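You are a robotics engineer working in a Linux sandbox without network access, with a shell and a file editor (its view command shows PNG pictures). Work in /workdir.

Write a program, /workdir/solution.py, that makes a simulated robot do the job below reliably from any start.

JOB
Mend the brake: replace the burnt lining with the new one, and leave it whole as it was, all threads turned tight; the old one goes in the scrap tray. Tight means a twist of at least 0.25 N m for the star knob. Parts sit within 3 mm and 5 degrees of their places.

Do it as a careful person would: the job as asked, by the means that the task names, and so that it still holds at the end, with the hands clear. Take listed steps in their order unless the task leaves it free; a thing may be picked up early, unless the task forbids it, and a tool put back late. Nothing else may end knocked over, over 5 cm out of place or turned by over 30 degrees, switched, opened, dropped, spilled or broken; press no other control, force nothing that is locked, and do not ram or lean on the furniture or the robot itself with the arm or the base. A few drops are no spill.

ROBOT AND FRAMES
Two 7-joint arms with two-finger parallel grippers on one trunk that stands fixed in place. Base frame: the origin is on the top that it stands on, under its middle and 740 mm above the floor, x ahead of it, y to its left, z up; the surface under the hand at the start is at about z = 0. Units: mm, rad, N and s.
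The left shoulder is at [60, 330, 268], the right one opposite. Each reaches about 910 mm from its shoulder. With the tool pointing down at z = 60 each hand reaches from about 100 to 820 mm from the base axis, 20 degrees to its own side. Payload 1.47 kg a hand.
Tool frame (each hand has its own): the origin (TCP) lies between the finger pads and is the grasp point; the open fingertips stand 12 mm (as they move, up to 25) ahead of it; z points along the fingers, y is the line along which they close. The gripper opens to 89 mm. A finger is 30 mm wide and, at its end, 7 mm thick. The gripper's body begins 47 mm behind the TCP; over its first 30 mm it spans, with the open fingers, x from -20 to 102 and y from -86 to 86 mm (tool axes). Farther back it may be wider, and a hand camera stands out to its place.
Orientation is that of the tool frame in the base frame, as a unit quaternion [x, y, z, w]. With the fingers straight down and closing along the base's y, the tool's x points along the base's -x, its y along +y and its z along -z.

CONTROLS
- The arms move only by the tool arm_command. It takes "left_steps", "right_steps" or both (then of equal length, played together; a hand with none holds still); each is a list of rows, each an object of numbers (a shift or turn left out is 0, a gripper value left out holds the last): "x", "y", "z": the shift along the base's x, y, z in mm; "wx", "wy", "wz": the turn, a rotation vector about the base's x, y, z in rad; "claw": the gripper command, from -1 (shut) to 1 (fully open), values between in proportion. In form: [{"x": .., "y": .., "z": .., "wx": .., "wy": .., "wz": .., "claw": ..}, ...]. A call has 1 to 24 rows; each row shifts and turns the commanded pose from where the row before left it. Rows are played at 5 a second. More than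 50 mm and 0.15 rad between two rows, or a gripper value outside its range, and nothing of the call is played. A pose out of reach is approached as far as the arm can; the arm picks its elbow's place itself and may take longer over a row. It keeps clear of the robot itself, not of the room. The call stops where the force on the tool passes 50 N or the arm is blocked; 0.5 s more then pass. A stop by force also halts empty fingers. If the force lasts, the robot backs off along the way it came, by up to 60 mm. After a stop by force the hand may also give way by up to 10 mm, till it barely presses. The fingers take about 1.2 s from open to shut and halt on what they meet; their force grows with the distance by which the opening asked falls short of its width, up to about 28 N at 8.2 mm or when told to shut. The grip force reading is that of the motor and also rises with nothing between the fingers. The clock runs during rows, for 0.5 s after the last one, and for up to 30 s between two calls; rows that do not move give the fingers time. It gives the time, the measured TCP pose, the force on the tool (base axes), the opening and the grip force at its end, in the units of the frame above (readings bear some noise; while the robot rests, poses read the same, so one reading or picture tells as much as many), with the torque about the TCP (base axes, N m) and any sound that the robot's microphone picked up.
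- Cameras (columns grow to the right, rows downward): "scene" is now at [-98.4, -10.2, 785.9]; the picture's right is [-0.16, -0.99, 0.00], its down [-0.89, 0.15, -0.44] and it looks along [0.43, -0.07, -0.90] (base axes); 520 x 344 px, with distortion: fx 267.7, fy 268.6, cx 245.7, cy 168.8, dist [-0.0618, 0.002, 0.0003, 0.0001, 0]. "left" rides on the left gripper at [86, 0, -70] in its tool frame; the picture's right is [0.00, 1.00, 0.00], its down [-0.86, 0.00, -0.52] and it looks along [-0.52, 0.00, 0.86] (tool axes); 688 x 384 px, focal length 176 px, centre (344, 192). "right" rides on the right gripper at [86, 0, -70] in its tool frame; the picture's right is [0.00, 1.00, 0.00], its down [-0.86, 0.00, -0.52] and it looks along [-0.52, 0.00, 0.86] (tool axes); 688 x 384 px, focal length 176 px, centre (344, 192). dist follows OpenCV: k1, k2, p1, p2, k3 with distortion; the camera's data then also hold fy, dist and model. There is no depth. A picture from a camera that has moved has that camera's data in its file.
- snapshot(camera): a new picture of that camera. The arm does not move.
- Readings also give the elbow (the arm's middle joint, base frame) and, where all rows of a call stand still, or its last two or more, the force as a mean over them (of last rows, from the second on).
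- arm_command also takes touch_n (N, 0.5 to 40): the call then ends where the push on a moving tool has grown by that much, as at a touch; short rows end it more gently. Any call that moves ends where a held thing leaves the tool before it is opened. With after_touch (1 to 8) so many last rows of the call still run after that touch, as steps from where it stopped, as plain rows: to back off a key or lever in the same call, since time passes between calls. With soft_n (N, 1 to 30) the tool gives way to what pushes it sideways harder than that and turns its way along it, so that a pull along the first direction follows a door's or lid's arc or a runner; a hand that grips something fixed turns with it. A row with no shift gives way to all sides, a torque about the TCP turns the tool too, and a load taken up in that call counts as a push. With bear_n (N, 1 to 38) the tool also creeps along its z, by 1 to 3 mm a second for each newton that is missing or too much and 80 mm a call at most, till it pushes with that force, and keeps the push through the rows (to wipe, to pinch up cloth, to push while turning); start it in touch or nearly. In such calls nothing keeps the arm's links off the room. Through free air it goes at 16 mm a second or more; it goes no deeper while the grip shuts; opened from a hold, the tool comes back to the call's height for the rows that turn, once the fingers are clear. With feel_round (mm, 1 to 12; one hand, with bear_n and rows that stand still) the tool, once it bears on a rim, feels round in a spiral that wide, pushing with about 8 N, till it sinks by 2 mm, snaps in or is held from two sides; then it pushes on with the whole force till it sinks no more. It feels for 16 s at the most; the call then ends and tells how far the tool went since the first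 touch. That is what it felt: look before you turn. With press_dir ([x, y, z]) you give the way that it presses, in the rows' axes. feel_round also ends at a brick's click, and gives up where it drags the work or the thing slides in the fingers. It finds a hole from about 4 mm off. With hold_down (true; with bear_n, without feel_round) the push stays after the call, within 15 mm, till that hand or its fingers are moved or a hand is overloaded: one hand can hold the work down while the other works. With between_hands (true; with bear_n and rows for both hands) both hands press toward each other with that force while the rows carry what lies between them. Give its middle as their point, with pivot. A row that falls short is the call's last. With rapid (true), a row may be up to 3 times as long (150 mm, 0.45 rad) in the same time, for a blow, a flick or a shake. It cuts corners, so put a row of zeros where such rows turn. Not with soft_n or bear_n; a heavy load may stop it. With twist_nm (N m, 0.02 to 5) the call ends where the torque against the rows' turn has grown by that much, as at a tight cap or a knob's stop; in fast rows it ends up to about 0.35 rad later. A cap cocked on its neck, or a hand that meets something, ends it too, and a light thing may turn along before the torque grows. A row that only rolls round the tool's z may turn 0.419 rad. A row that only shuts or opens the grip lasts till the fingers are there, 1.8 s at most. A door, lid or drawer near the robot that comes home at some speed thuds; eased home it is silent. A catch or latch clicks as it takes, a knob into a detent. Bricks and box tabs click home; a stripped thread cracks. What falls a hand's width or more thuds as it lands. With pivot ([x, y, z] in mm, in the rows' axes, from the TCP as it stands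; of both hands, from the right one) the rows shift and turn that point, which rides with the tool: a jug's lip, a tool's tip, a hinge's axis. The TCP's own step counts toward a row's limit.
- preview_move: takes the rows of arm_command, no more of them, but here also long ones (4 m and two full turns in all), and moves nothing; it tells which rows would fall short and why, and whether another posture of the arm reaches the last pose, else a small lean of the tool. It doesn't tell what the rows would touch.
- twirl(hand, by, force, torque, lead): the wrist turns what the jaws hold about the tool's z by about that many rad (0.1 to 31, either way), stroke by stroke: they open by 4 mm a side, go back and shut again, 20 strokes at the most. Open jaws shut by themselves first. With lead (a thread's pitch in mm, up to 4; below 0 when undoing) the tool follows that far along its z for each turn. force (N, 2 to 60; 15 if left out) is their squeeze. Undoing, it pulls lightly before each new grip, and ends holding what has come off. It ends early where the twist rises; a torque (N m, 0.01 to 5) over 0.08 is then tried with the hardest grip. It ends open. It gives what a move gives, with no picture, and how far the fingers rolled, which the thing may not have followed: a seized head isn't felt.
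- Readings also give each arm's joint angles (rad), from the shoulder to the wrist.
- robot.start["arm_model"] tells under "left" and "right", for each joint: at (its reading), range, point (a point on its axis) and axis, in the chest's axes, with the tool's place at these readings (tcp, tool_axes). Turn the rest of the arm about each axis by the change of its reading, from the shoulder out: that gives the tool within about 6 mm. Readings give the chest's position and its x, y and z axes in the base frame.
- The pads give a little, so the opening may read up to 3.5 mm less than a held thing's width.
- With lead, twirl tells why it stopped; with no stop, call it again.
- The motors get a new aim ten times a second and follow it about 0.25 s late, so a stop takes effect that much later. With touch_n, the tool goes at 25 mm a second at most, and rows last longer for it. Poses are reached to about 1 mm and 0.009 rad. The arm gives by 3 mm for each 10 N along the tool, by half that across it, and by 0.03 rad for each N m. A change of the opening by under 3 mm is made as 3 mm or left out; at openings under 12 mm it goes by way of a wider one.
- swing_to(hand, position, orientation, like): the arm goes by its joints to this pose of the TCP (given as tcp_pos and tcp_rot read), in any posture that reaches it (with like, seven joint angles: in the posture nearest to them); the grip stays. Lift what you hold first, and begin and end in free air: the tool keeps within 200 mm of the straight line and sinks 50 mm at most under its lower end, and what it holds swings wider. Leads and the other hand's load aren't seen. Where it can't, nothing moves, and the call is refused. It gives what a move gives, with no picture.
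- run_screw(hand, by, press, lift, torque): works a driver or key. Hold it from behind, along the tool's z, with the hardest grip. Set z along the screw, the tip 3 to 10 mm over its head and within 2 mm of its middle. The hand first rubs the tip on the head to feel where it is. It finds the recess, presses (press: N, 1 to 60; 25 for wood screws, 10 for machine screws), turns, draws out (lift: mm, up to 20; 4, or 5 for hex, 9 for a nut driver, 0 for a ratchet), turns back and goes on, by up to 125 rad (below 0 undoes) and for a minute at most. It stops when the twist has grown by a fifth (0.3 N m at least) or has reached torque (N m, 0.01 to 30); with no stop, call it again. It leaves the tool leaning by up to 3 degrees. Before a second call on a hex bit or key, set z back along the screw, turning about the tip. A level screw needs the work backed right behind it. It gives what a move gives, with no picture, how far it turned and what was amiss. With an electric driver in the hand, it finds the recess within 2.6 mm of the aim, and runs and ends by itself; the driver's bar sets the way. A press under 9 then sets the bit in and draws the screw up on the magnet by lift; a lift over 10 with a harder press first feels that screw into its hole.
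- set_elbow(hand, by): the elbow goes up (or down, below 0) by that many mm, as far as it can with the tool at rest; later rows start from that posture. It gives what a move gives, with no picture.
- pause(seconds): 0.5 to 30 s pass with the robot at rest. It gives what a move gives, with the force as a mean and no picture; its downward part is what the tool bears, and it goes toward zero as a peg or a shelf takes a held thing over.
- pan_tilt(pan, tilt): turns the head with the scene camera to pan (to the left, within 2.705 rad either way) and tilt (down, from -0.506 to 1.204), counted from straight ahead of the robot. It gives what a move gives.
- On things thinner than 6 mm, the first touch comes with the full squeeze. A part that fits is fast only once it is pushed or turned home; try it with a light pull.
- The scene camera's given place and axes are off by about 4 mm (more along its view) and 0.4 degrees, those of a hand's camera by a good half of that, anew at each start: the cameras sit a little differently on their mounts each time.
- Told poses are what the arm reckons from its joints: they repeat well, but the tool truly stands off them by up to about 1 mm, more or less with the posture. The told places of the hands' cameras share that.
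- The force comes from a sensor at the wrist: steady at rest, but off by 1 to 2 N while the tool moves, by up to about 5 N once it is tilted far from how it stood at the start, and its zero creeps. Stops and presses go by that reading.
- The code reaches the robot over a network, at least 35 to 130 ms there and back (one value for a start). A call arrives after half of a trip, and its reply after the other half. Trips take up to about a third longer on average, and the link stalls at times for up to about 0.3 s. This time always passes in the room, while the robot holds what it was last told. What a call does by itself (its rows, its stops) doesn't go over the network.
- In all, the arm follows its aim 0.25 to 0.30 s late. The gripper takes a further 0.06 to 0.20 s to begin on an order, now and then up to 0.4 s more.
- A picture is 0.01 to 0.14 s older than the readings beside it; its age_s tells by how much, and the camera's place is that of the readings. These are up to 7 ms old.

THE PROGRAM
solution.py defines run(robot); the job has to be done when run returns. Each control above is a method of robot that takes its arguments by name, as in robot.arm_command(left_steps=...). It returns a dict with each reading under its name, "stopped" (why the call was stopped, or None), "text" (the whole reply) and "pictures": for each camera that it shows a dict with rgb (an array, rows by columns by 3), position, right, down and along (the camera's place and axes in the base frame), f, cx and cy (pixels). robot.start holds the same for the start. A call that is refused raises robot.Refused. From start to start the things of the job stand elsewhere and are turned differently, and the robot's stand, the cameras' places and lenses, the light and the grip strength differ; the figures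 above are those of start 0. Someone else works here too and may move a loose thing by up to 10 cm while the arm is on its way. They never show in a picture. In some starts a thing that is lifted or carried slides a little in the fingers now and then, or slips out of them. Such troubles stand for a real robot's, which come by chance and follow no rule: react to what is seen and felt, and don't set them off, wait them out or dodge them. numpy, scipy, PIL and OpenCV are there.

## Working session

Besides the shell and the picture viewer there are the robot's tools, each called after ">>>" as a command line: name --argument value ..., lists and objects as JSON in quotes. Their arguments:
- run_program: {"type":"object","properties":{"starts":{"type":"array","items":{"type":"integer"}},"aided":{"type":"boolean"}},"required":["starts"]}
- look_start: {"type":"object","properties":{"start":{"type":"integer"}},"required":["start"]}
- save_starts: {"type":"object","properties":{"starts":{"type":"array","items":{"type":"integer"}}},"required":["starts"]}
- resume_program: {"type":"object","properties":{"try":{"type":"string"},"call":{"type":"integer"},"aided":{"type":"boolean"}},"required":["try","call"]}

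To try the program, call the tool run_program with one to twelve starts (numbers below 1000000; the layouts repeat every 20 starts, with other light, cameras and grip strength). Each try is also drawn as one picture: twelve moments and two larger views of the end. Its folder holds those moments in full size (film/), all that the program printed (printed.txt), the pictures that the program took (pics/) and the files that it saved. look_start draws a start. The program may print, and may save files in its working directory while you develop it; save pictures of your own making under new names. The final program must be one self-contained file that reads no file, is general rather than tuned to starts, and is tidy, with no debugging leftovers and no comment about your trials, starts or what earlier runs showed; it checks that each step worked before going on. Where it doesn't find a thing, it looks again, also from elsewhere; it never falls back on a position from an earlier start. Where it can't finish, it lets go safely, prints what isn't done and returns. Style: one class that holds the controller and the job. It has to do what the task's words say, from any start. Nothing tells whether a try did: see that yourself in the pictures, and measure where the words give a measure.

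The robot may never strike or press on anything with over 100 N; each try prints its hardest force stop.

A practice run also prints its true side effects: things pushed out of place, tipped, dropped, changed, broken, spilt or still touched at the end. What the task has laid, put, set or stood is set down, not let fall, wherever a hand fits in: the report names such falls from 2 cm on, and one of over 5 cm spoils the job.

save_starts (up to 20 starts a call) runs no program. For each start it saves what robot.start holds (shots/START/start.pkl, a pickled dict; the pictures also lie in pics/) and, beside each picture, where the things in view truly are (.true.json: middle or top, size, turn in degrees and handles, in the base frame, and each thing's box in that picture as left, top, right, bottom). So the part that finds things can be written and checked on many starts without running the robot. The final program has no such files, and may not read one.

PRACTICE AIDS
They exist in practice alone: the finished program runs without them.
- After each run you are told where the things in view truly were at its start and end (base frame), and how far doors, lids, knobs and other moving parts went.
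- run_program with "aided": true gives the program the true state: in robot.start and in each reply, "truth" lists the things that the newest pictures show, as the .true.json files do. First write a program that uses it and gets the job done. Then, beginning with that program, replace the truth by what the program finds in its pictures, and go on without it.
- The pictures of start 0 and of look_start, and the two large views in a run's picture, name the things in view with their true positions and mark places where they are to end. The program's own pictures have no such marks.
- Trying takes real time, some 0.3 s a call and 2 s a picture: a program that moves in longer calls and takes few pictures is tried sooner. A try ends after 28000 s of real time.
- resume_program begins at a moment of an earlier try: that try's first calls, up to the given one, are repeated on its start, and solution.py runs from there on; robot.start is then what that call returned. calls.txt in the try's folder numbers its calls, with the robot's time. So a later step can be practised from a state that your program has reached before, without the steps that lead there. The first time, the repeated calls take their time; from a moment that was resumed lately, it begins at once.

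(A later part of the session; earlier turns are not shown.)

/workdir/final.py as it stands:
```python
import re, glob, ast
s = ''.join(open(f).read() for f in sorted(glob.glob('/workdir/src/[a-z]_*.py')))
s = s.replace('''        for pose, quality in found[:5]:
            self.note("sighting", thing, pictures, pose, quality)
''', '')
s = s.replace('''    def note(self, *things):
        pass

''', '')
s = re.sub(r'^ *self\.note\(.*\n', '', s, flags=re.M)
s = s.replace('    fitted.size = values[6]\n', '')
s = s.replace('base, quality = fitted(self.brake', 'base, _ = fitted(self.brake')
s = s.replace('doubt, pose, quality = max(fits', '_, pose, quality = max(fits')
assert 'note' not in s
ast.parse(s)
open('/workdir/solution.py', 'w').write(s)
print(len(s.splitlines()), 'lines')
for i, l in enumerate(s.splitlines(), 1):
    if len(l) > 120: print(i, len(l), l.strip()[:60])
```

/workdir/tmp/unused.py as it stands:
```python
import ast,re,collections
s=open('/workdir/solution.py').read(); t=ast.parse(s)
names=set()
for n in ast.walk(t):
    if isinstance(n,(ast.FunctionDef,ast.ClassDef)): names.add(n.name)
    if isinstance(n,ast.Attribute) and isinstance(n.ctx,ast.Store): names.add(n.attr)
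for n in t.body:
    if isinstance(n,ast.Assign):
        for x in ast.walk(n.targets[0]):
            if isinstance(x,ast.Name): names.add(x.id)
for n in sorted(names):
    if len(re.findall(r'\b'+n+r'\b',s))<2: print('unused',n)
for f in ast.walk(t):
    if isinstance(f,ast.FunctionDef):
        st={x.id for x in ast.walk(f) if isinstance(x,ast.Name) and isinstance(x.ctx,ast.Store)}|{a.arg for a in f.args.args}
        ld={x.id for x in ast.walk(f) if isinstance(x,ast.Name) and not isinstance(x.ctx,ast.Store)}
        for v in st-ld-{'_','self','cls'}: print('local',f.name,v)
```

```bash
cd /workdir && cp -r src src_v5 && python3 final.py && python3 tmp/unused.py; wc -l solution.py; grep -n "note\|truth\|open(\|pickle" solution.py; sed -n 1,400p solution.py
```

```text
1554 lines
1554 solution.py
"""Replace the burnt lining of the brake.

The left hand unscrews the star knob, lays out the parts above the burnt lining, sets that lining
down in the scrap tray, threads the new lining and the parts back on and screws the knob tight.
All things are found by fitting models of their edges to the pictures of the hand's camera.
"""
from functools import cached_property

import cv2
import numpy as np
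from scipy import ndimage
from scipy.spatial import cKDTree
from scipy.spatial.transform import Rotation

UP = np.array([0.0, 0.0, 1.0])


# ---------------------------------------------------------------- poses (4 x 4, mm and rad)

def rigid(shift=(0, 0, 0), turn=(0, 0, 0)):
    pose = np.eye(4)
    pose[:3, :3] = cv2.Rodrigues(np.array(turn, float))[0]
    pose[:3, 3] = shift
    return pose


def upright(x, y, z=0.0, yaw=0.0):
    return rigid((x, y, z), (0, 0, yaw))


def pointing_down(x, y, z, yaw=0.0, pitch=0.0):
    """Tool pose with the fingers down. At yaw 0 the hand camera is on the robot's side; pitch raises it."""
    return upright(x, y, z, yaw) @ rigid(turn=(0, np.pi + pitch, 0))


def moved(pose, shift=(0, 0, 0), turn=(0, 0, 0)):
    """The pose shifted, and turned about its own origin, in base axes."""
    result = rigid(turn=turn) @ pose
    result[:3, 3] = pose[:3, 3] + shift
    return result


def raised(pose, by):
    return moved(pose, by * UP)


def inverse(pose):
    return np.linalg.inv(pose)


def apply(pose, points):
    return np.asarray(points, float) @ pose[:3, :3].T + pose[:3, 3]


def turn_of(pose):
    return Rotation.from_matrix(pose[:3, :3]).as_rotvec()


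def difference(target, pose):
    """Shift and turn, in base axes, that take pose to target."""
    return target[:3, 3] - pose[:3, 3], turn_of(target @ inverse(pose))


def wrap(angle, period=2 * np.pi):
    return (angle + period / 2) % period - period / 2


def yaw_of(pose):
    """Heading of a part's x axis."""
    return np.arctan2(pose[1, 0], pose[0, 0])


def yaw_and_lean(tool):
    """A tool's orientation as a yaw from pointing down, followed by a lean about a level axis."""
    lean = unit(np.cross(-UP, tool[:3, 2])) * np.arccos(np.clip(-tool[2, 2], -1, 1))
    level = rigid(turn=-lean) @ tool
    return np.arctan2(-level[0, 1], level[1, 1]), lean


def tilt_of(pose):
    return np.arccos(np.clip(pose[2, 2], -1, 1))


def unit(vectors):
    return vectors / np.maximum(np.linalg.norm(vectors, axis=-1, keepdims=True), 1e-9)


def norm(vector):
    return float(np.linalg.norm(vector))


def grid(*axes):
    """All combinations of the values given for each coordinate, one to a row."""
    return np.stack(np.meshgrid(*axes, indexing="ij"), -1).reshape(-1, len(axes)).astype(float)


def span(reach, step):
    count = int(round(reach / step))
    return step * np.arange(-count, count + 1)


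def thinned(arrays, count):
    pick = np.linspace(0, len(arrays[0]) - 1, min(count, len(arrays[0]))).astype(int)
    return [array[pick] for array in arrays]


# ---------------------------------------------------------------- shapes

def circle(radius, x=0.0, y=0.0, lobes=0, depth=0.0, count=None):
    angle = np.linspace(0, 2 * np.pi, count or int(np.clip(4 * radius, 24, 100)), endpoint=False)
    reach = radius - depth * (1 - np.cos(lobes * angle)) / 2
    return np.c_[x + reach * np.cos(angle), y + reach * np.sin(angle)]


def box(x0, x1, y0, y1):
    return np.array([[x0, y0], [x1, y0], [x1, y1], [x0, y1]], float)


class Solid:
    """A prism along z with rounded edges; outline and hole are star-shaped polygons.

    weight: how much its edges count in a picture. dark: they hardly show against its own body.
    """

    def __init__(self, outline, z0, z1, hole=None, bevel=0.4, hole_bevel=0.05, weight=1.0, dark=False):
        self.z0, self.z1, self.weight, self.dark = z0, z1, weight, dark
        self.outline, self.hole = outline, hole
        self.middle = outline.mean(0)
        self.radius = np.linalg.norm(outline - self.middle, axis=1).max()
        self.outer = self._polar(outline)
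        self.inner = None if hole is None else self._polar(hole)
        rims = self._rims(outline, bevel)
        if hole is not None:
            rims += self._rims(hole[::-1], hole_bevel)[:2]
        self.edges = np.concatenate(rims)

    def _polar(self, polygon):
        share = np.linspace(0, 1, 1 + 160 // len(polygon), endpoint=False)[None, :, None]
        points = polygon[:, None] * (1 - share) + np.roll(polygon, -1, 0)[:, None] * share
        points = points.reshape(-1, 2) - self.middle
        return np.interp(np.linspace(-np.pi, np.pi, 361), np.arctan2(points[:, 1], points[:, 0]),
                         np.linalg.norm(points, axis=1), period=2 * np.pi)

    def _rims(self, polygon, bevel):
        """Edge samples as rows: centre of the rounding, the two faces' normals, bevel, weight."""
        sides = np.roll(polygon, -1, 0) - polygon
        lengths = np.linalg.norm(sides, axis=1)
        normals = np.c_[sides[:, 1], -sides[:, 0], np.zeros(len(sides))] / lengths[:, None]
        counts = np.maximum(1, (lengths / 1.9).astype(int))
        side = np.repeat(np.arange(len(sides)), counts)
        share = np.concatenate([(np.arange(n) + 0.5) / n for n in counts])
        points = polygon[side] + sides[side] * share[:, None]

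        def rows(places, first, second):
            first, second = np.broadcast_arrays(first, second, places)[:2]
            return np.c_[places - bevel * (first + second), first, second,
                         np.tile([bevel, self.weight], (len(places), 1))]

        rims = [rows(np.c_[points, np.full(len(points), z)], normals[side], face)
                for z, face in ((self.z1, UP), (self.z0, -UP))]
        if len(polygon) == 4:
            heights = np.arange(self.z0 + 1, self.z1 - 0.9, 2.0)
            rims += [rows(np.c_[np.tile(corner, (len(heights), 1)), heights], normals[i - 1], normals[i])
                     for i, corner in enumerate(polygon)]
        return rims

    def flanks(self, eye):
        """Edge samples along the two outlines of a roundish solid, as seen from eye."""
        heights = np.arange(self.z0 + 1.5, self.z1 - 1.4, 2.0)
        sight = eye[:2] - self.middle
        if len(self.outline) == 4 or not len(heights) or norm(sight) < 1.2 * self.radius:
            return np.zeros((0, 11))
        front, rows = np.r_[unit(sight), 0], []
        for across in np.cross(UP, front), np.cross(front, UP):
            corner = self.outline[(unit(self.outline - eye[:2]) @ across[:2]).argmax()]
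            normals = np.r_[unit(across + 3 * front), unit(across - 3 * front)]
            rows += [np.r_[corner, z, normals, 0, self.weight] for z in heights]
        return np.array(rows)

    def holds(self, points, skin=0.0):
        """Whether points lie within the outline, and not in the hole, by more than skin."""
        flat = points[..., :2] - self.middle
        sector = np.rint(np.degrees(np.arctan2(flat[..., 1], flat[..., 0])) + 180).astype(int)
        reach = np.hypot(flat[..., 0], flat[..., 1])
        inside = reach < self.outer[sector] - skin
        return inside if self.inner is None else inside & (reach > self.inner[sector] + skin)

    def hides(self, points, eye, skin=0.5):
        """Whether the solid lies between each point and the eye."""
        rays = eye - points
        rise = np.where(np.abs(rays[:, 2]) < 1e-6, 1e-6, rays[:, 2])
        slab = np.sort([(self.z0 + skin - points[:, 2]) / rise, (self.z1 - skin - points[:, 2]) / rise], axis=0)
        flat, run = points[:, :2] - self.middle, np.maximum((rays[:, :2] ** 2).sum(1), 1e-9)
        nearest = -(flat * rays[:, :2]).sum(1) / run
        half = np.sqrt(np.maximum(nearest ** 2 - ((flat ** 2).sum(1) - self.radius ** 2) / run, 0))
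        first = np.maximum(np.maximum(slab[0], nearest - half), 0)
        last = np.minimum(np.minimum(slab[1], nearest + half), 1)
        hidden = last > first
        if hidden.any():
            along = np.linspace(first[hidden], last[hidden], 14)[..., None]
            hidden[hidden] = self.holds(points[hidden] + along * rays[hidden], skin).any(0)
        return hidden


def hidden_by(bodies, points, eye):
    """Which points are hidden from eye by bodies, given as (solids, pose)."""
    hidden = np.zeros(len(points), bool)
    for solids, pose in bodies:
        back = inverse(pose)
        own_points, own_eye = apply(back, points), apply(back, eye)
        for solid in solids:
            hidden |= solid.hides(own_points, own_eye)
    return hidden


def visible_edges(solids, pose, eye, others=()):
    """Points, tangents and weights of the edges that eye sees, in the body's own frame."""
    own_eye = apply(inverse(pose), eye)
    shown = [solid for solid in solids if solid.weight]
    rows = np.concatenate([solid.edges for solid in shown] + [solid.flanks(own_eye) for solid in shown])
    centre, first, second, bevel, weight = rows[:, :3], rows[:, 3:6], rows[:, 6:9], rows[:, 9:10], rows[:, 10]
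    sight = unit(own_eye - centre)
    facing = np.stack([(first * sight).sum(1), (second * sight).sum(1)])
    outline = facing.min(0) < 0.15
    tangent, between = unit(np.cross(first, second)), unit(first + second)
    grazing = unit(np.cross(tangent, sight))
    grazing *= np.sign((grazing * between).sum(1))[:, None]
    points = centre + bevel * np.where(outline[:, None], grazing, between)
    keep = facing.max(0) > 0.05
    dark = all(solid.dark for solid in solids)
    if dark:
        outline &= ~hidden_by([(solids, np.eye(4))], points + 0.5 * grazing - 60 * sight, own_eye)
    weight = np.where(outline | (bevel[:, 0] < 0.1), weight, (0.15 if dark else 0.3) * weight)
    points, tangent, weight = points[keep], tangent[keep], weight[keep]
    seen = ~hidden_by([(solids, pose), *others], apply(pose, points), eye)
    return points[seen], tangent[seen], weight[seen]


# ---------------------------------------------------------------- pictures

class Picture:
    """One camera picture, with the camera's pose and whatever of the robot blocks its view."""

    def __init__(self, data, mount=np.eye(4), blockers=()):
        self.rgb = np.asarray(data["rgb"], np.float32)
        self.told = np.eye(4)
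        axes = np.c_[data["right"], data["down"], data["along"]]
        self.told[:3, :3], self.told[:3, 3] = Rotation.from_matrix(axes).as_matrix(), data["position"]
        self.pose = self.told @ mount
        self.focal = np.array([data["f"], data.get("fy", data["f"])])
        self.centre = np.array([data["cx"], data["cy"]]) - 0.5
        self.dist = np.array(data.get("dist", np.zeros(5)), float)
        self.blockers = list(blockers)
        self.smooth = cv2.GaussianBlur(self.rgb, (0, 0), 0.6)
        self.contrast = np.median(self.rgb) / 14

    @property
    def eye(self):
        return self.pose[:3, 3]

    def project(self, points, pose=None):
        pose = self.pose if pose is None else pose
        own = (np.asarray(points, float) - pose[:3, 3]) @ pose[:3, :3]
        flat = own[..., :2] / np.maximum(own[..., 2:], 1e-3)
        if self.dist.any():
            k1, k2, p1, p2, k3 = self.dist
            x, y = flat[..., 0], flat[..., 1]
            square = np.minimum(x * x + y * y, 3.0)
            radial = 1 + square * (k1 + square * (k2 + square * k3))
            flat = np.stack([x * radial + 2 * p1 * x * y + p2 * (square + 2 * x * x),
                             y * radial + p1 * (square + 2 * y * y) + 2 * p2 * x * y], -1)
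        return flat * self.focal + self.centre

    def within(self, pixels, margin=2):
        return ((pixels > margin) & (pixels < np.array(self.rgb.shape[1::-1]) - 1 - margin)).all(-1)

    def colours(self, pixels):
        pixels = np.clip(pixels, -10, 2000).astype(np.float32)
        return cv2.remap(self.smooth, pixels[..., 0], pixels[..., 1], cv2.INTER_LINEAR,
                         borderMode=cv2.BORDER_REPLICATE)

    def sees(self, points, others=()):
        ahead = (points - self.eye) @ self.pose[:3, 2] > 10
        return ahead & self.within(self.project(points)) & ~hidden_by([*self.blockers, *others], points, self.eye)

    @cached_property
    def tints(self):
        """Each pixel's red, blue (both against green) and brightness, as logarithms against the table's."""
        table = grid(np.arange(140, 460, 12), np.arange(-300, 330, 12), [0])
        logs = np.log(self.smooth + 4)
        logs = logs - np.median(self.sample(logs, self.project(table[self.sees(table)])), axis=0)
        return np.dstack([logs[..., 0] - logs[..., 1], logs[..., 2] - logs[..., 1], logs.mean(2)])

    @staticmethod
    def sample(image, pixels):
        place = np.rint(np.clip(pixels, 0, np.array(image.shape[1::-1]) - 1)).astype(int)
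        return image[place[..., 1], place[..., 0]]

    def coloured(self, colour, points):
        pixels = self.project(points)
        tints = self.sample(self.tints, pixels)
        return np.any([((tints > low) & (tints < high)).all(-1) for low, high in colour], axis=0) & self.within(pixels)

    @cached_property
    def edge_maps(self):
        """How clearly (0 to 1) an edge passes near each pixel, for eight directions of its normal."""
        across, down = (cv2.Sobel(self.smooth, cv2.CV_32F, *order) / (8 * self.contrast) for order in ((1, 0), (0, 1)))
        slopes = [np.linalg.norm(across * np.cos(angle) + down * np.sin(angle), axis=2)
                  for angle in np.arange(8, dtype=np.float32) * np.float32(np.pi / 8)]
        clear = [np.maximum(slopes[i] - 1.3 * slopes[(i + 4) % 8], 0) for i in range(8)]
        return np.dstack([cv2.GaussianBlur(each / (each + 1.0), (0, 0), 0.7) for each in clear])

    def edge_scores(self, points, tangents, shifts):
        """How clearly each edge point shows, with all of them moved by each of the shifts."""
        places = points + shifts[:, None]
        pixels = self.project(places)
        run = self.project(places + tangents) - pixels
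        direction = np.rint(np.arctan2(run[..., 0], -run[..., 1]) * 8 / np.pi).astype(int) % 8
        place = np.rint(np.clip(pixels, 0, np.array(self.rgb.shape[1::-1]) - 1)).astype(int)
        return self.edge_maps[place[..., 1], place[..., 0], direction]

    def outline(self, solids, pose, others=()):
        """Visible edge points of a body with their pixels, their normals in the picture and their weights."""
        points, tangents, weights = visible_edges(solids, pose, self.eye, [*self.blockers, *others])
        pixels = self.project(apply(pose, points))
        run = self.project(apply(pose, points + tangents)) - pixels
        normals = unit(run[:, ::-1] * [1, -1])
        weights = weights * np.minimum(1, 1.5 * np.linalg.norm(run, axis=1))
        depths = np.linalg.norm(apply(pose, points) - self.eye, axis=1)
        first, second = cKDTree(pixels).query_pairs(2.5, output_type="ndarray").T
        crowded = ((np.abs((normals[first] * normals[second]).sum(1)) > 0.85)
                   & (np.abs(depths[first] - depths[second]) > 3))
        weights[np.where(depths[first] > depths[second], first, second)[crowded]] *= 0.1
        keep = self.within(pixels, 4)
        return points[keep], pixels[keep], normals[keep], weights[keep]

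    def edge_profiles(self, pixels, normals, reach):
        """Edge strength along each normal, in quarter pixels from -reach to reach."""
        offsets = np.arange(-reach - 0.5, reach + 0.51, 0.25)
        line = pixels[:, None] + offsets[None, :, None] * normals[:, None]
        side = (normals[:, ::-1] * [1, -1])[:, None]
        colours = sum(self.colours(line + k * side) for k in (-0.8, 0, 0.8)) / 3
        return offsets[2:-2], np.linalg.norm(colours[:, 4:] - colours[:, :-4], axis=2) / self.contrast

    def find_edges(self, pixels, normals, spread):
        """Offset along each normal to the likeliest edge, and how clear that edge is (0 to 1)."""
        offsets, strength = self.edge_profiles(pixels, normals, np.ceil(2 * spread + 0.5))
        strength = ndimage.gaussian_filter1d(strength, 1.0, axis=1)
        before, middle, after = strength[:, :-2], strength[:, 1:-1], strength[:, 2:]
        merit = np.sqrt(middle) * np.exp(-0.5 * (offsets[1:-1] / spread) ** 2) * ((middle >= before) & (middle > after))
        pick = np.arange(len(pixels)), merit.argmax(1)
        bend = np.minimum(before[pick] - 2 * middle[pick] + after[pick], -1e-6)
        fine = np.clip(0.5 * (before[pick] - after[pick]) / bend, -0.5, 0.5)
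        clear = np.where(merit[pick] > 0, middle[pick] ** 2 / (middle[pick] ** 2 + 2.5 ** 2), 0)
        return offsets[1:-1][pick[1]] + 0.25 * fine, clear


def fit_edges(sights, layout, slack, spreads=(3, 2, 1.5, 1, 0.8, 0.8)):
    """Least-squares fit of edge models to pictures.

    sights: (picture, solids, others) for each body in each picture. layout(values) gives each
    sight's camera pose and body pose; slack is how far each value is expected to lie from zero.
    Returns the values and the share of the edges that were found in their place.
    """
    slack = np.asarray(slack, float)
    values, share = np.zeros(len(slack)), 0.0
    for spread in spreads:
        matches = []
        for (picture, solids, others), (camera, pose) in zip(sights, layout(values)):
            picture.pose = camera
            points, pixels, normals, weights = picture.outline(solids, pose, others)
            offsets, clear = picture.find_edges(pixels, normals, spread) if len(points) else (weights, weights)
            matches.append((picture, points, pixels + offsets[:, None] * normals, normals, weights, clear))
        weights, clear = (np.concatenate([match[i] for match in matches]) for i in (4, 5))
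        if len(weights) < 20:
            return values, 0.0

        def misses(trial):
            return np.concatenate([((picture.project(apply(pose, points), camera) - found) * normals).sum(1)
                                   for (picture, points, found, normals, _, _), (camera, pose)
                                   in zip(matches, layout(trial))])

        miss = misses(values)
        slopes = np.stack([(misses(values + 1e-3 * step) - miss) / 1e-3 for step in np.diag(slack)], 1)
        change = np.zeros(len(slack))
        for _ in range(6):
            rest = miss + slopes @ change
            trust = weights * clear / (1 + (rest / (0.45 * spread)) ** 2) ** 2
            change = -np.linalg.solve(slopes.T @ (trust[:, None] * slopes) + np.eye(len(slack)),
                                      slopes.T @ (trust * miss) + values / slack)
        values = values + change * slack
        share = (weights * (clear > 0.2) * (np.abs(miss + slopes @ change) < 0.7)).sum() / weights.sum()
    return values, share


# ---------------------------------------------------------------- the things of the job

STUD_TOP = 117.0
SHAFT_TOP = 70.8
PLATE_MIDDLE = 8.1
```

```bash
cd /workdir && sed -n 400,745p solution.py
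```

```text
PLATE_MIDDLE = 8.1
PITCH = 1.5
FORK_WIDTH, FORK_MIDDLE = 20.0, 41.0

# The angles, in degrees, at which a fallen part may lean on the stud and on the table.
COCKS = 7, 14, 22, 31
TUMBLES = (12, 25, 38, 52), (70, 90), (109, 130), (150, 166, 180)

# Colours as ranges of Picture.tints, each with its lower and upper bounds.
ORANGE = [((0.02, -1.6, -2.2), (0.8, 0.1, 0.8))]
YELLOW = [((-0.3, -4.0, -2.0), (0.25, -0.08, 0.9)), ((-0.3, -4.0, 0.35), (-0.04, 0.2, 1.2))]
STEEL = [((-0.6, 0.05, -1.2), (0.12, 0.8, 1.3))]
BLACK = [((-0.6, 0.06, -3.5), (0.13, 0.8, 0.9)), ((-0.6, -0.5, -3.5), (0.4, 0.8, -0.9))]
BLUE = [((-1.5, 0.2, -1.5), (-0.1, 2.0, 0.9))]
RED = [((0.14, -2.0, -2.5), (3.0, 0.6, 0.8))]
WOOD = [((-0.13, -0.4, -1.0), (0.2, 0.22, 0.35)), ((-0.04, -0.4, 0.35), (0.2, 0.22, 0.7))]


class Thing:
    """A thing's shape and colour, and its pose once it has been seen.

    face: points on its top that show its colour. period: the turn about z after which it looks
    the same. band: the heights between which the fingers take it. seat: its height on the brake.
    """

    def __init__(self, name, solids, face, colour, period, band=None, seat=None):
        self.name, self.solids, self.face, self.colour = name, solids, face, colour
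        self.period, self.band, self.seat = period, band, seat
        self.width = 2 * max(solid.radius for solid in solids)
        self.height = max(solid.z1 for solid in solids)
        self.is_part, self.forked = band is not None, period > np.pi
        self.rim = rim_points([solid for solid in solids if solid.hole is not None])
        self.stances = [upright(0, 0, 0, yaw) for yaw in ([0] if self.is_part else np.arange(0, period, 0.13))]
        self.tumbles = [tilted(degrees) for degrees in TUMBLES[:2 if period > 1 else None] if self.is_part]
        self.pose = None


def rim_points(solids):
    """Some points on the upper and lower rims of the solids; the origin if there are none."""
    return np.concatenate([np.c_[thinned([solid.outline], 13)[0], np.full(13, z)]
                           for solid in solids for z in (solid.z0, solid.z1)] or [np.zeros((1, 3))])


def tilted(degrees, step=0.25):
    """Attitudes that lean by each of these angles toward all sides, about step rad apart."""
    return [rigid(turn=tilt * np.array([np.cos(way), np.sin(way), 0])) for tilt in np.radians(degrees)
            for way in np.arange(0, 2 * np.pi, step / max(np.sin(tilt), 0.01))]


def ring(radius, z):
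    return np.c_[circle(radius, count=20), np.full(20, z)]


def brake_base():
    bolts = [Solid(circle(5.55, x, y, count=6), 12.7, 15.3, bevel=0.3) for x in (-33, 48.4) for y in (-48.35, 48.35)]
    solids = [Solid(box(-42.3, 58.5, -58.55, 58.55), 0, 12.7, bevel=1.5), *bolts,
              Solid(circle(28), 12.7, 36, weight=0), Solid(circle(24.9), 36, 40, bevel=0.8),
              Solid(box(-7.67, 7.67, -7.67, 7.67), 40, SHAFT_TOP),
              Solid(circle(4.8), SHAFT_TOP, STUD_TOP - 0.7, bevel=1.2), Solid(circle(4.1, 41.6), 12.7, 74, bevel=1.2)]
    face = grid((-25, -5, 15, 35), (-52, -40, 40, 52), [12.7])
    return Thing("brake", solids, face, BLUE, 2 * np.pi)


def lining(name, seat):
    fork = [box(24, 36.95, -10, 10), box(36.95, 49.2, 4.67, 10), box(36.95, 49.2, -10, -4.67)]
    solids = [Solid(circle(26), 0, 11, circle(12.5), 1.35, 0.8), *(Solid(piece, 4.1, 6.9, bevel=0.3) for piece in fork)]
    return Thing(name, solids, ring(19, 11), ORANGE, 2 * np.pi, (0, 11), seat)


def brake_disc():
    solids = [Solid(circle(25), 0, 13, box(-8.2, 8.2, -8.2, 8.2), 0.95)]
    return Thing("brake disc", solids, ring(18, 13), STEEL, np.pi / 2, (0, 13), 51)


def spring_plate():
    solids = [Solid(circle(24), 0, 8, circle(6.35), 0.55), Solid(circle(13), 8, 28.6, circle(6.35), weight=0),
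              Solid(circle(15.3), 28.6, 32, circle(6.35))]
    return Thing("spring plate", solids, ring(20, 8), YELLOW, 0, (0, 8), 75)


def star_knob():
    solids = [Solid(circle(22.75, lobes=7, depth=1.87, count=84), 10, 24, circle(5.6), 0.3, 0.2, dark=True),
              Solid(circle(11), 0, 10, circle(5.6), 0.8, 0.2, dark=True)]
    return Thing("star knob", solids, ring(14, 24), BLACK, 2 * np.pi / 7, (9, 24), 107)


def scrap_tray():
    def rounded(radius):
        corners = circle(radius, count=24)
        return corners + 54 * np.sign(corners + 1e-6 * corners[:, ::-1] * [-1, 1])

    solids = [Solid(rounded(11), 0, 25, rounded(8), 1.0), Solid(rounded(8), 0, 4, weight=0)]
    return Thing("scrap tray", solids, grid(span(52, 26), span(52, 26), [12]), RED, np.pi / 2)


# ---------------------------------------------------------------- the hand

FULL_GAP = 89.0


def fingertip(gap):
    """How far the fingertips stand ahead of the TCP."""
    return np.interp(gap, [0, 16, 28, 38, 46, 52, 56, 64, 75, 89],
                     [24.4, 25.5, 25.3, 24.6, 23.8, 22.7, 22, 20.3, 17.5, 12.4])


def hand_in_view(gap):
    """What of the hand may block its own camera's view."""
    solids, tip = [Solid(box(-20, 35, -50, 50), -110, -46)], fingertip(gap)
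    for side in (-1, 1):
        solids += [Solid(box(-17, 17, *sorted([side * (gap / 2 + 0.3), side * (gap / 2 + 15)])), -47, tip + 2),
                   Solid(box(-19, 19, *sorted([side * (gap / 2 + 10), side * 90])), -60, tip - 30)]
    return solids


def hand_points(width, gap):
    """Points on the hand as it shuts from gap on a thing of that width."""
    def block(*ranges):
        return grid(*(np.linspace(low, high, 1 + int(np.ceil((high - low) / 10))) for low, high in ranges))

    tip, side = fingertip(width), gap / 2
    half = np.concatenate([block((-15, 15), (width / 2 + 1, side + 8), (tip, tip)),
                           block((-15, 15), (side, side + 13), (-20, tip - 10)),
                           *(block((-9, 9), (side + 15 + out, side + 15 + out), (-14 - 1.2 * out, -14 - 1.2 * out))
                             for out in range(0, 33, 8)),
                           block((-21, 21), (0, 54), (-44, -44)), block((68, 103), (0, 16), (-50, -50)),
                           block((105, 105), (0, 16), (-100, -60)), block((-60, -60), (0, 22), (-130, -75)),
                           block((-50, -50), (0, 40), (-260, -140)), block((50, 50), (0, 40), (-260, -140))])
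    return np.concatenate([half, half * [1, -1, 1]])


# ---------------------------------------------------------------- finding things

CHANCE_EDGE = 0.2
# How far a fit may shift and turn a thing: every way, or only as on a level top.
FREE, LEVEL = (3, 3, 3, 0.2, 0.2, 0.5), (3, 3, 0.1, 0.003, 0.003, 0.5)


def likely_poses(thing, pictures, attitudes, places, relief, count=4):
    """Where the pictures may show the thing, at rest in one of the attitudes, the likeliest first."""
    shares = np.array([picture.sees(places + 10 * UP) / np.linalg.norm(places - picture.eye, axis=1) ** 2
                       for picture in pictures])
    shares /= shares.sum(0) + 1 / 700 ** 2
    best, poses = np.zeros(len(places)), np.zeros((len(places), 4, 4))
    for attitude in attitudes:
        rests = places + relief.rest(places, apply(attitude, thing.rim))[:, None] * UP
        merit = sum(share * np.mean([picture.coloured(thing.colour, rests + point)
                                     for point in apply(attitude, thing.face[::2])], axis=0)
                    for picture, share in zip(pictures, shares))
        tried = np.flatnonzero(merit > 0.35)
        outline = [apply(attitude, each) for each in thinned(visible_edges(thing.solids, attitude, 1e5 * UP)[:2], 70)]
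        edges = sum(share[tried] * picture.edge_scores(*outline, rests[tried]).mean(1)
                    for picture, share in zip(pictures, shares))
        scores = np.minimum(merit[tried], 0.7) * edges
        better = tried[scores > best[tried]]
        best[tried] = np.maximum(best[tried], scores)
        poses[better] = attitude
        poses[better, :3, 3] = rests[better]
    found = []
    while len(found) < count and best.max() > 0.06:
        found.append(poses[best.argmax()])
        best[np.linalg.norm(places - places[best.argmax()], axis=1) < 0.6 * thing.width] = 0
    return found


def edge_support(solids, picture, pose, shifts, others, count=150):
    """How well the picture shows a body's edges, with the body moved by each of the shifts.

    An edge that shows counts for it, one that is missing against it, and a hidden one not at all.
    """
    edges = visible_edges(solids, pose, picture.eye, [*picture.blockers, *others])
    points, tangents, weights = thinned(edges, count)
    shown = picture.edge_scores(apply(pose, points), tangents @ pose[:3, :3].T, shifts) - CHANCE_EDGE
    return shown @ weights * len(edges[0]) / max(len(points), 1)


def best_match(thing, pictures, guesses, shifts, others, doubts=0.0):
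    """Of the guessed poses, each moved by each of the shifts, the one whose edges show best.

    doubts: how much counts against each guess from the outset.
    """
    scores = np.array([sum(edge_support(thing.solids, picture, guess, shifts, others) for picture in pictures)
                       for guess in guesses]) - np.reshape(doubts, (-1, 1))
    guess, shift = np.unravel_index(scores.argmax(), scores.shape)
    return moved(guesses[guess], shifts[shift])


def rough_calibration(bodies, pictures):
    """The level shift of the bodies, and that of the camera on its seat, at which their edges show best."""
    shifts, offsets, steps = level_shifts(7.5), grid(*3 * [span(7.5, 1.5)]), span(15, 1.5)
    scores = 0
    for picture in pictures:
        support = sum(edge_support(solids, picture, pose, grid(*3 * [steps]), bodies[:i] + bodies[i + 1:], 60)
                      for i, (solids, pose) in enumerate(bodies))
        places = np.moveaxis(shifts[:, None] - offsets @ picture.pose[:3, :3].T - steps[0], 2, 0) / 1.5
        scores = scores + ndimage.map_coordinates(support.reshape(3 * [len(steps)]), places, order=1, mode="nearest")
    shift, offset = np.unravel_index(scores.argmax(), scores.shape)
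    return shifts[shift], offsets[offset]


def headings(thing, pose, reach=np.pi, step=0.1):
    """The pose turned about its own z, by up to reach either way."""
    return [pose @ upright(0, 0, 0, turn) for turn in span(min(reach, thing.period / 2), step)]


def farther(pose, eye, share):
    """The pose moved away from the eye, so that a body there looks smaller by that share."""
    return moved(pose, share * (apply(pose, 8 * UP) - eye))


def fitted(thing, pictures, guess, slack, others, axes=np.eye(3)):
    """The pose near guess that fits the pictures, and how well (0 to 1) edges and colour agree with it.

    slack: how far it is expected to lie from guess, along and about the given axes. Light and blur
    change how large a thing looks, so its size is left a little free.
    """
    def pose_at(values):
        return moved(guess, axes @ values[:3], axes @ values[3:6])

    def layout(values):
        return [(picture.pose, farther(pose_at(values), picture.eye, values[6])) for picture in pictures]

    values, share = fit_edges([(picture, thing.solids, others) for picture in pictures], layout,
                              (*slack, 0.006 * thing.is_part + 1e-5), (2, 1.5, 1, 0.8, 0.8))
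    pose = pose_at(values)
    face = apply(pose, thing.face)
    coloured = np.concatenate([picture.coloured(thing.colour, face[picture.sees(face, [(thing.solids, pose), *others])])
                               for picture in pictures])
    return pose, share * min(1.0, (coloured.sum() + 1) / (0.5 * len(coloured) + 1))


def resting_pose(thing, pictures, guess, shifts, turn, others):
    """The pose that fits the pictures, from guess moved by one of the shifts and likely turned by less than turn."""
    guesses = headings(thing, guess)
    doubts = [6.0 * (norm(difference(pose, guess)[1]) > turn + 0.01) for pose in guesses]
    guess = best_match(thing, pictures, guesses, shifts, others, doubts)
    guess = best_match(thing, pictures, headings(thing, guess, 0.12, 0.03), level_shifts(1, 0.5), others)
    tell_lean = np.sin(tilt_of(guess)) > 0.05 and len(pictures) > 1
    return fitted(thing, pictures, guess, FREE if tell_lean else LEVEL, others)


def in_plain_view(thing, pictures, pose, others):
    """How much of the thing's main body (0 to 1) at that pose the best of the pictures shows in its own colour."""
    core = apply(pose, rim_points(thing.solids[:1]) * [0.8, 0.8, 1])
    shares = []
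    for picture in pictures:
        own = hidden_by([([solid for solid in thing.solids[1:] if solid.weight], pose)], core, picture.eye)
        shown = picture.sees(core, others) & picture.coloured(thing.colour, core)
        shares.append((shown & ~own).sum() / max((~own).sum(), 8))
    return max(shares)


def near_colour(thing, pictures, places):
    """Those of the places that lie near a patch which has the thing's colour and not the table's."""
    patch = level_shifts(3, 3) + 12 * UP
    marked = np.any([np.all([picture.coloured(thing.colour, places + spot) & ~picture.coloured(WOOD, places + spot)
                             for spot in patch[::2]], axis=0) & picture.sees(places + 12 * UP)
                     for picture in pictures], axis=0)
    return places[cKDTree(places[marked]).query(places, distance_upper_bound=28)[0] < 28]


def sightings(thing, pictures, places, relief, others, count):
    """Poses at which the pictures seem to show the thing, each with how well, the clearest first.

    Only where it is not clearly seen standing is it looked for in other attitudes.
    """
    def rated(attitudes, spots):
        for guess in likely_poses(thing, pictures, attitudes, spots, relief, count):
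            pose, quality = resting_pose(thing, pictures, guess, level_shifts(3), np.pi, others)
            perched = apply(pose, thing.rim)[:, 2].min() > 20
            yield pose, quality * min(1, in_plain_view(thing, pictures, pose, others) / 0.7) * (0.8 if perched else 1)

    found = list(rated(thing.stances, places))
    if not any(quality > 0.72 for _, quality in found):
        places = near_colour(thing, pictures, places)
        found += [sighting for attitudes in thing.tumbles if len(places) for sighting in rated(attitudes, places)]
    return sorted(found, key=lambda sighting: -sighting[1])


def caught_pose(part, pictures, seat, others):
    """The pose at which the pictures best show a part on the stud, where it may have caught askew above its seat."""
    def rated(height, attitudes):
        guesses = [raised(seat, height) @ attitude for attitude in attitudes]
        guess = best_match(part, pictures, guesses, grid(span(8, 2), span(8, 2), span(9, 1.5)), others)
        guess, _ = resting_pose(part, pictures, guess, level_shifts(1, 0.5), np.pi, others)
        pose, quality = fitted(part, pictures, guess, FREE, others)
        return pose, quality * min(1, in_plain_view(part, pictures, pose, others) / 0.7)

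    return max((rated(height, attitudes) for height in np.arange(9, STUD_TOP + 9 - part.seat, 18)
                for attitudes in ([np.eye(4)], tilted(COCKS, 0.15))), key=lambda fit: fit[1])[0]


def level_shifts(reach, step=1.5):
    return grid(span(reach, step), span(reach, step), [0])


class Relief:
    """A map of how high things stand over the table.

    berths: how far each cell lies outside the clutter (all that is no part of the job), which is taken
    to rise steeply from a little within its edge. bodies: the things of the job.
    """

    CELL, CORNER, SHAPE = 2.0, np.array([-100.0, -600.0]), (450, 650)
    MARGINS = 2, 4, 6, 10, 14, 20
    CLUTTER_HEIGHT = 270.0

    def __init__(self, berths, bodies):
        heights = np.clip(-2.8 * (berths + 6), 0, self.CLUTTER_HEIGHT).astype(np.float32)
        for solids, pose in bodies:
            for solid in solids:
                rims = [apply(pose, np.c_[np.tile(rim, (2, 1)), np.repeat([solid.z0, solid.z1], len(rim))])
                        for rim in (solid.outline, solid.hole) if rim is not None]
                hulls = [cv2.convexHull(self.cells(rim)[:, ::-1].astype(np.int32)) for rim in rims]
                layer = cv2.fillPoly(np.zeros_like(heights), hulls, float(rims[0][:, 2].max()))
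                heights = np.maximum(heights, layer)
        self.berths, self.heights = berths, heights
        self.widened = [cv2.dilate(heights, cv2.getStructuringElement(cv2.MORPH_ELLIPSE, (margin + 1, margin + 1)))
                        for margin in self.MARGINS]

    @classmethod
    def cells(cls, points):
        return np.clip(np.rint((points[..., :2] - cls.CORNER) / cls.CELL), 0, np.array(cls.SHAPE) - 1).astype(int)

    @classmethod
    def places(cls):
        return grid(*(low + cls.CELL * np.arange(count) for low, count in zip(cls.CORNER, cls.SHAPE)), [0])

    def rest(self, places, points):
        """How high the origin of a body with these points comes to lie when it is lowered at each place."""
        return np.max([self.heights[tuple(self.cells(places + point).T)] - point[2] for point in points], axis=0)

    def berth(self, points):
        """How far those of the points that are not above the clutter keep outside it."""
        low = points[points[:, 2] < self.CLUTTER_HEIGHT]
        return self.berths[tuple(self.cells(low).T)].min(initial=np.inf)

    def room(self, points):
        """By how many mm points that come down from above pass all things; 0 where they meet one."""
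        cells = tuple(self.cells(points).T)
        return max((margin for margin, heights in zip(self.MARGINS, self.widened)
                    if (points[:, 2] > heights[cells] + 1).all()), default=0)


# ---------------------------------------------------------------- the controller and the job
```

```bash
cd /workdir && cp solution.py final_047.py
```

```text
(no output)
```

>>> run_program --starts '[130,131,132,133,134,135,136,137,138,139]'

```text
start 130: the program ran to its end; ended at 648 s after 368 calls; force stops 1, the hardest at 50 N; side effects: none; picture: runs/047_start130/film.png
truly, at the start (base frame, mm): lining middle [268.0, 143.0, 6.0], turned 127.0 degrees; brake disc middle [310.0, 50.0, 58.0], turned -90.0 degrees; lining middle [322.0, 50.0, 69.0], turned -90.0 degrees; spring plate middle [310.0, 50.0, 91.0], turned -90.0 degrees; star knob middle [310.0, 50.0, 119.0], turned -90.0 degrees; burnt lining middle [322.0, 50.0, 46.0], turned -90.0 degrees; scrap top [202.0, -193.0, 4.0], turned -87.0 degrees; scrap tray middle [202.0, -193.0, 13.0], turned -87.0 degrees; brake leaflet middle [690.0, -4.0, 133.0], turned -93.0 degrees
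truly, at the end (base frame, mm): lining middle [322.0, 50.0, 46.0], turned -89.0 degrees; brake disc middle [310.0, 50.0, 57.0], turned -91.0 degrees; lining middle [322.0, 49.0, 69.0], turned -90.0 degrees; spring plate middle [310.0, 49.0, 91.0], turned -92.0 degrees; star knob middle [310.0, 50.0, 119.0], turned 83.0 degrees; burnt lining middle [201.0, -194.0, 10.0], turned -157.0 degrees; scrap top [202.0, -193.0, 4.0], turned -87.0 degrees; scrap tray middle [202.0, -193.0, 13.0], turned -87.0 degrees
Trying again: the burnt lining slipped out of the fingers.
The brake is mended.

start 131: the program ran to its end; ended at 589 s after 340 calls; force stops 0; side effects: none; picture: runs/047_start131/film.png
truly, at the start (base frame, mm): lining middle [327.0, 181.0, 6.0], turned 130.0 degrees; brake disc middle [310.0, 50.0, 58.0], turned -90.0 degrees; lining middle [322.0, 50.0, 69.0], turned -90.0 degrees; spring plate middle [310.0, 50.0, 91.0], turned -90.0 degrees; star knob middle [310.0, 50.0, 119.0], turned -90.0 degrees; burnt lining middle [322.0, 50.0, 46.0], turned -90.0 degrees; scrap top [308.0, -149.0, 4.0], turned -124.0 degrees; scrap tray middle [308.0, -149.0, 13.0], turned -124.0 degrees; brake leaflet middle [620.0, -53.0, 133.0], turned -84.0 degrees
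truly, at the end (base frame, mm): lining middle [321.0, 50.0, 46.0], turned -90.0 degrees; brake disc middle [310.0, 50.0, 57.0], turned -90.0 degrees; lining middle [322.0, 50.0, 69.0], turned -90.0 degrees; spring plate middle [310.0, 49.0, 91.0], turned -87.0 degrees; star knob middle [310.0, 50.0, 119.0], turned 102.0 degrees; burnt lining middle [307.0, -149.0, 10.0], turned -147.0 degrees; scrap top [308.0, -149.0, 4.0], turned -124.0 degrees; scrap tray middle [308.0, -149.0, 13.0], turned -124.0 degrees; brake leaflet middle [620.0, -53.0, 133.0], turned -84.0 degrees
The brake is mended.

start 132: the program ran to its end; ended at 608 s after 363 calls; force stops 0; side effects: none; picture: runs/047_start132/film.png
truly, at the start (base frame, mm): lining middle [209.0, 369.0, 6.0], turned -63.0 degrees; brake disc middle [260.0, 50.0, 58.0], turned -90.0 degrees; lining middle [272.0, 50.0, 69.0], turned -90.0 degrees; spring plate middle [260.0, 50.0, 91.0], turned -90.0 degrees; star knob middle [260.0, 50.0, 119.0], turned -90.0 degrees; burnt lining middle [272.0, 50.0, 46.0], turned -90.0 degrees; scrap top [224.0, -209.0, 4.0], turned -113.0 degrees; brake leaflet middle [541.0, -54.0, 133.0], turned -90.0 degrees; scrap tray middle [224.0, -209.0, 13.0], turned -113.0 degrees
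truly, at the end (base frame, mm): lining middle [271.0, 49.0, 46.0], turned -90.0 degrees; brake disc middle [260.0, 50.0, 57.0], turned -89.0 degrees; lining middle [271.0, 50.0, 69.0], turned -90.0 degrees; spring plate middle [260.0, 49.0, 91.0], turned -90.0 degrees; star knob middle [260.0, 50.0, 119.0], turned -104.0 degrees; burnt lining middle [224.0, -210.0, 10.0], turned -114.0 degrees; scrap top [224.0, -209.0, 4.0], turned -113.0 degrees; brake leaflet middle [541.0, -54.0, 133.0], turned -90.0 degrees; scrap tray middle [224.0, -209.0, 13.0], turned -113.0 degrees
The brake is mended.

start 133: the program ran to its end; ended at 611 s after 344 calls; force stops 0; side effects: none; picture: runs/047_start133/film.png
truly, at the start (base frame, mm): lining middle [333.0, 169.0, 6.0], turned 140.0 degrees; brake disc middle [310.0, 50.0, 58.0], turned -90.0 degrees; lining middle [322.0, 50.0, 69.0], turned -90.0 degrees; spring plate middle [310.0, 50.0, 91.0], turned -90.0 degrees; star knob middle [310.0, 50.0, 119.0], turned -90.0 degrees; burnt lining middle [322.0, 50.0, 46.0], turned -90.0 degrees; scrap top [384.0, -162.0, 4.0], turned -58.0 degrees; scrap tray middle [384.0, -162.0, 13.0], turned -58.0 degrees; brake leaflet middle [629.0, 105.0, 133.0], turned -99.0 degrees
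truly, at the end (base frame, mm): lining middle [320.0, 50.0, 46.0], turned -90.0 degrees; brake disc middle [310.0, 50.0, 57.0], turned -91.0 degrees; lining middle [322.0, 50.0, 69.0], turned -90.0 degrees; spring plate middle [311.0, 50.0, 91.0], turned -60.0 degrees; star knob middle [310.0, 50.0, 119.0], turned 91.0 degrees; burnt lining middle [384.0, -162.0, 10.0], turned -147.0 degrees; scrap top [384.0, -162.0, 4.0], turned -58.0 degrees; scrap tray middle [384.0, -162.0, 13.0], turned -58.0 degrees; brake leaflet middle [629.0, 105.0, 133.0], turned -99.0 degrees
The brake is mended.

start 134: the program ran to its end; ended at 727 s after 429 calls; force stops 0; side effects: none; picture: runs/047_start134/film.png
truly, at the start (base frame, mm): lining middle [171.0, 241.0, 6.0], turned 21.0 degrees; lining middle [322.0, 50.0, 69.0], turned -90.0 degrees; spring plate middle [310.0, 50.0, 91.0], turned -90.0 degrees; star knob middle [310.0, 50.0, 119.0], turned -90.0 degrees; burnt lining middle [322.0, 50.0, 46.0], turned -90.0 degrees; scrap top [315.0, -266.0, 4.0], turned -111.0 degrees; brake leaflet middle [602.0, -58.0, 133.0], turned -104.0 degrees; scrap tray middle [315.0, -266.0, 13.0], turned -111.0 degrees
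truly, at the end (base frame, mm): lining middle [321.0, 50.0, 46.0], turned -89.0 degrees; brake disc middle [310.0, 50.0, 57.0], turned -179.0 degrees; lining middle [322.0, 50.0, 69.0], turned -91.0 degrees; spring plate middle [310.0, 50.0, 91.0], turned -87.0 degrees; star knob middle [310.0, 50.0, 119.0], turned 83.0 degrees; burnt lining middle [315.0, -267.0, 10.0], turned 92.0 degrees; scrap top [315.0, -266.0, 4.0], turned -111.0 degrees; brake leaflet middle [602.0, -58.0, 133.0], turned -104.0 degrees
Trying again: the upper lining slipped out of the fingers.
Trying again: the fingers missed the new lining.
The brake is mended.

start 135: the program ran to its end; ended at 687 s after 403 calls; force stops 2, the hardest at 54 N; side effects: none; picture: runs/047_start135/film.png
truly, at the start (base frame, mm): lining middle [451.0, 112.0, 6.0], turned 155.0 degrees; brake disc middle [310.0, 50.0, 58.0], turned -90.0 degrees; lining middle [322.0, 50.0, 69.0], turned -90.0 degrees; spring plate middle [310.0, 50.0, 91.0], turned -90.0 degrees; star knob middle [310.0, 50.0, 119.0], turned -90.0 degrees; burnt lining middle [322.0, 50.0, 46.0], turned -90.0 degrees; scrap top [239.0, -112.0, 4.0], turned -118.0 degrees; scrap tray middle [239.0, -112.0, 13.0], turned -118.0 degrees; brake leaflet middle [659.0, 181.0, 133.0], turned -97.0 degrees
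truly, at the end (base frame, mm): lining middle [321.0, 50.0, 46.0], turned -90.0 degrees; brake disc middle [310.0, 50.0, 57.0], turned -90.0 degrees; lining middle [322.0, 50.0, 69.0], turned -90.0 degrees; spring plate middle [310.0, 49.0, 91.0], turned -84.0 degrees; star knob middle [310.0, 50.0, 119.0], turned 83.0 degrees; burnt lining middle [240.0, -113.0, 10.0], turned -118.0 degrees; scrap top [239.0, -112.0, 4.0], turned -118.0 degrees; scrap tray middle [239.0, -112.0, 13.0], turned -118.0 degrees
Trying again: the upper lining slipped out of the fingers.
Trying again: the brake disc slipped out of the fingers.
Trying again: the new lining slipped out of the fingers.
The brake is mended.

start 136: the program ran to its end; ended at 655 s after 372 calls; force stops 1, the hardest at 50 N; side effects: none; picture: runs/047_start136/film.png
truly, at the start (base frame, mm): lining middle [261.0, 235.0, 6.0], turned 103.0 degrees; brake disc middle [310.0, 50.0, 58.0], turned -90.0 degrees; lining middle [322.0, 50.0, 69.0], turned -90.0 degrees; spring plate middle [310.0, 50.0, 91.0], turned -90.0 degrees; star knob middle [310.0, 50.0, 119.0], turned -90.0 degrees; burnt lining middle [322.0, 50.0, 46.0], turned -90.0 degrees; scrap top [289.0, -231.0, 4.0], turned -78.0 degrees; brake leaflet middle [575.0, 4.0, 133.0], turned -109.0 degrees; scrap tray middle [289.0, -231.0, 13.0], turned -78.0 degrees
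truly, at the end (base frame, mm): lining middle [321.0, 50.0, 46.0], turned -90.0 degrees; brake disc middle [310.0, 50.0, 57.0], turned -89.0 degrees; lining middle [322.0, 50.0, 69.0], turned -90.0 degrees; spring plate middle [311.0, 49.0, 91.0], turned -60.0 degrees; star knob middle [310.0, 50.0, 119.0], turned 86.0 degrees; burnt lining middle [289.0, -232.0, 10.0], turned -168.0 degrees; scrap top [289.0, -231.0, 4.0], turned -78.0 degrees; brake leaflet middle [575.0, 4.0, 133.0], turned -109.0 degrees; scrap tray middle [289.0, -231.0, 13.0], turned -78.0 degrees
Trying again: the burnt lining slipped out of the fingers.
The brake is mended.

start 137: the program ran to its end; ended at 633 s after 385 calls; force stops 0; side effects: none; picture: runs/047_start137/film.png
truly, at the start (base frame, mm): lining middle [154.0, 241.0, 6.0], turned -36.0 degrees; brake disc middle [310.0, 50.0, 58.0], turned -90.0 degrees; lining middle [322.0, 50.0, 69.0], turned -90.0 degrees; spring plate middle [310.0, 50.0, 91.0], turned -90.0 degrees; star knob middle [310.0, 50.0, 119.0], turned -90.0 degrees; burnt lining middle [322.0, 50.0, 46.0], turned -90.0 degrees; scrap top [214.0, -167.0, 4.0], turned -96.0 degrees; brake leaflet middle [624.0, 61.0, 133.0], turned -103.0 degrees; scrap tray middle [214.0, -167.0, 13.0], turned -96.0 degrees
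truly, at the end (base frame, mm): lining middle [320.0, 50.0, 46.0], turned -89.0 degrees; brake disc middle [310.0, 50.0, 57.0], turned -90.0 degrees; lining middle [321.0, 50.0, 69.0], turned -90.0 degrees; spring plate middle [310.0, 50.0, 91.0], turned -95.0 degrees; star knob middle [310.0, 50.0, 119.0], turned 79.0 degrees; burnt lining middle [215.0, -167.0, 10.0], turned 174.0 degrees; scrap top [214.0, -167.0, 4.0], turned -96.0 degrees; brake leaflet middle [624.0, 61.0, 133.0], turned -103.0 degrees; scrap tray middle [214.0, -167.0, 13.0], turned -96.0 degrees
The brake is mended.

start 138: the program ran to its end; ended at 620 s after 374 calls; force stops 0; side effects: none; picture: runs/047_start138/film.png
truly, at the start (base frame, mm): lining middle [200.0, 266.0, 6.0], turned 8.0 degrees; brake disc middle [310.0, 150.0, 58.0], turned -90.0 degrees; lining middle [322.0, 150.0, 69.0], turned -90.0 degrees; spring plate middle [310.0, 150.0, 91.0], turned -90.0 degrees; star knob middle [310.0, 150.0, 119.0], turned -90.0 degrees; burnt lining middle [322.0, 150.0, 46.0], turned -90.0 degrees; scrap top [366.0, -163.0, 4.0], turned -127.0 degrees; brake leaflet middle [582.0, 214.0, 133.0], turned -75.0 degrees; scrap tray middle [366.0, -163.0, 13.0], turned -127.0 degrees
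truly, at the end (base frame, mm): lining middle [321.0, 150.0, 46.0], turned -89.0 degrees; brake disc middle [310.0, 150.0, 57.0], turned -90.0 degrees; lining middle [322.0, 150.0, 69.0], turned -90.0 degrees; spring plate middle [311.0, 150.0, 91.0], turned -62.0 degrees; star knob middle [310.0, 150.0, 119.0], turned 85.0 degrees; burnt lining middle [367.0, -164.0, 10.0], turned 165.0 degrees; scrap top [366.0, -163.0, 4.0], turned -127.0 degrees; brake leaflet middle [582.0, 214.0, 133.0], turned -75.0 degrees
The brake is mended.

start 139: the program ran to its end; ended at 617 s after 379 calls; force stops 0; side effects: none; picture: runs/047_start139/film.png
truly, at the start (base frame, mm): lining middle [403.0, 138.0, 6.0], turned -35.0 degrees; brake disc middle [310.0, 150.0, 58.0], turned -90.0 degrees; lining middle [322.0, 150.0, 69.0], turned -90.0 degrees; spring plate middle [310.0, 150.0, 91.0], turned -90.0 degrees; star knob middle [310.0, 150.0, 119.0], turned -90.0 degrees; burnt lining middle [322.0, 150.0, 46.0], turned -90.0 degrees; scrap top [301.0, -140.0, 4.0], turned -114.0 degrees; brake leaflet middle [640.0, 201.0, 133.0], turned -77.0 degrees; scrap tray middle [301.0, -140.0, 13.0], turned -114.0 degrees
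truly, at the end (base frame, mm): lining middle [321.0, 151.0, 46.0], turned -92.0 degrees; brake disc middle [310.0, 150.0, 57.0], turned -90.0 degrees; lining middle [322.0, 150.0, 69.0], turned -90.0 degrees; spring plate middle [311.0, 150.0, 91.0], turned -54.0 degrees; star knob middle [310.0, 150.0, 119.0], turned 77.0 degrees; burnt lining middle [301.0, -141.0, 10.0], turned -136.0 degrees; scrap top [301.0, -140.0, 4.0], turned -114.0 degrees; brake leaflet middle [640.0, 201.0, 133.0], turned -77.0 degrees
The brake is mended.
```

```bash
cd /workdir && ls runs/047_start130 | head; for s in 130 135 136; do echo == $s; grep -n -i "stop\|force\|left the" runs/047_start$s/calls.txt | grep -v "touch_n\|twist" | cut -c1-260 | head -20; done; head -5 runs/047_start130/calls.txt | cut -c1-300
```

```text
calls.txt
film
film.png
pics
printed.txt
solution.py
== 130
== 135
== 136
1 3.6 s arm_command
2 5.7 s swing_to
3 5.8 s preview_move
4 8.8 s arm_command
5 8.9 s snapshot
```

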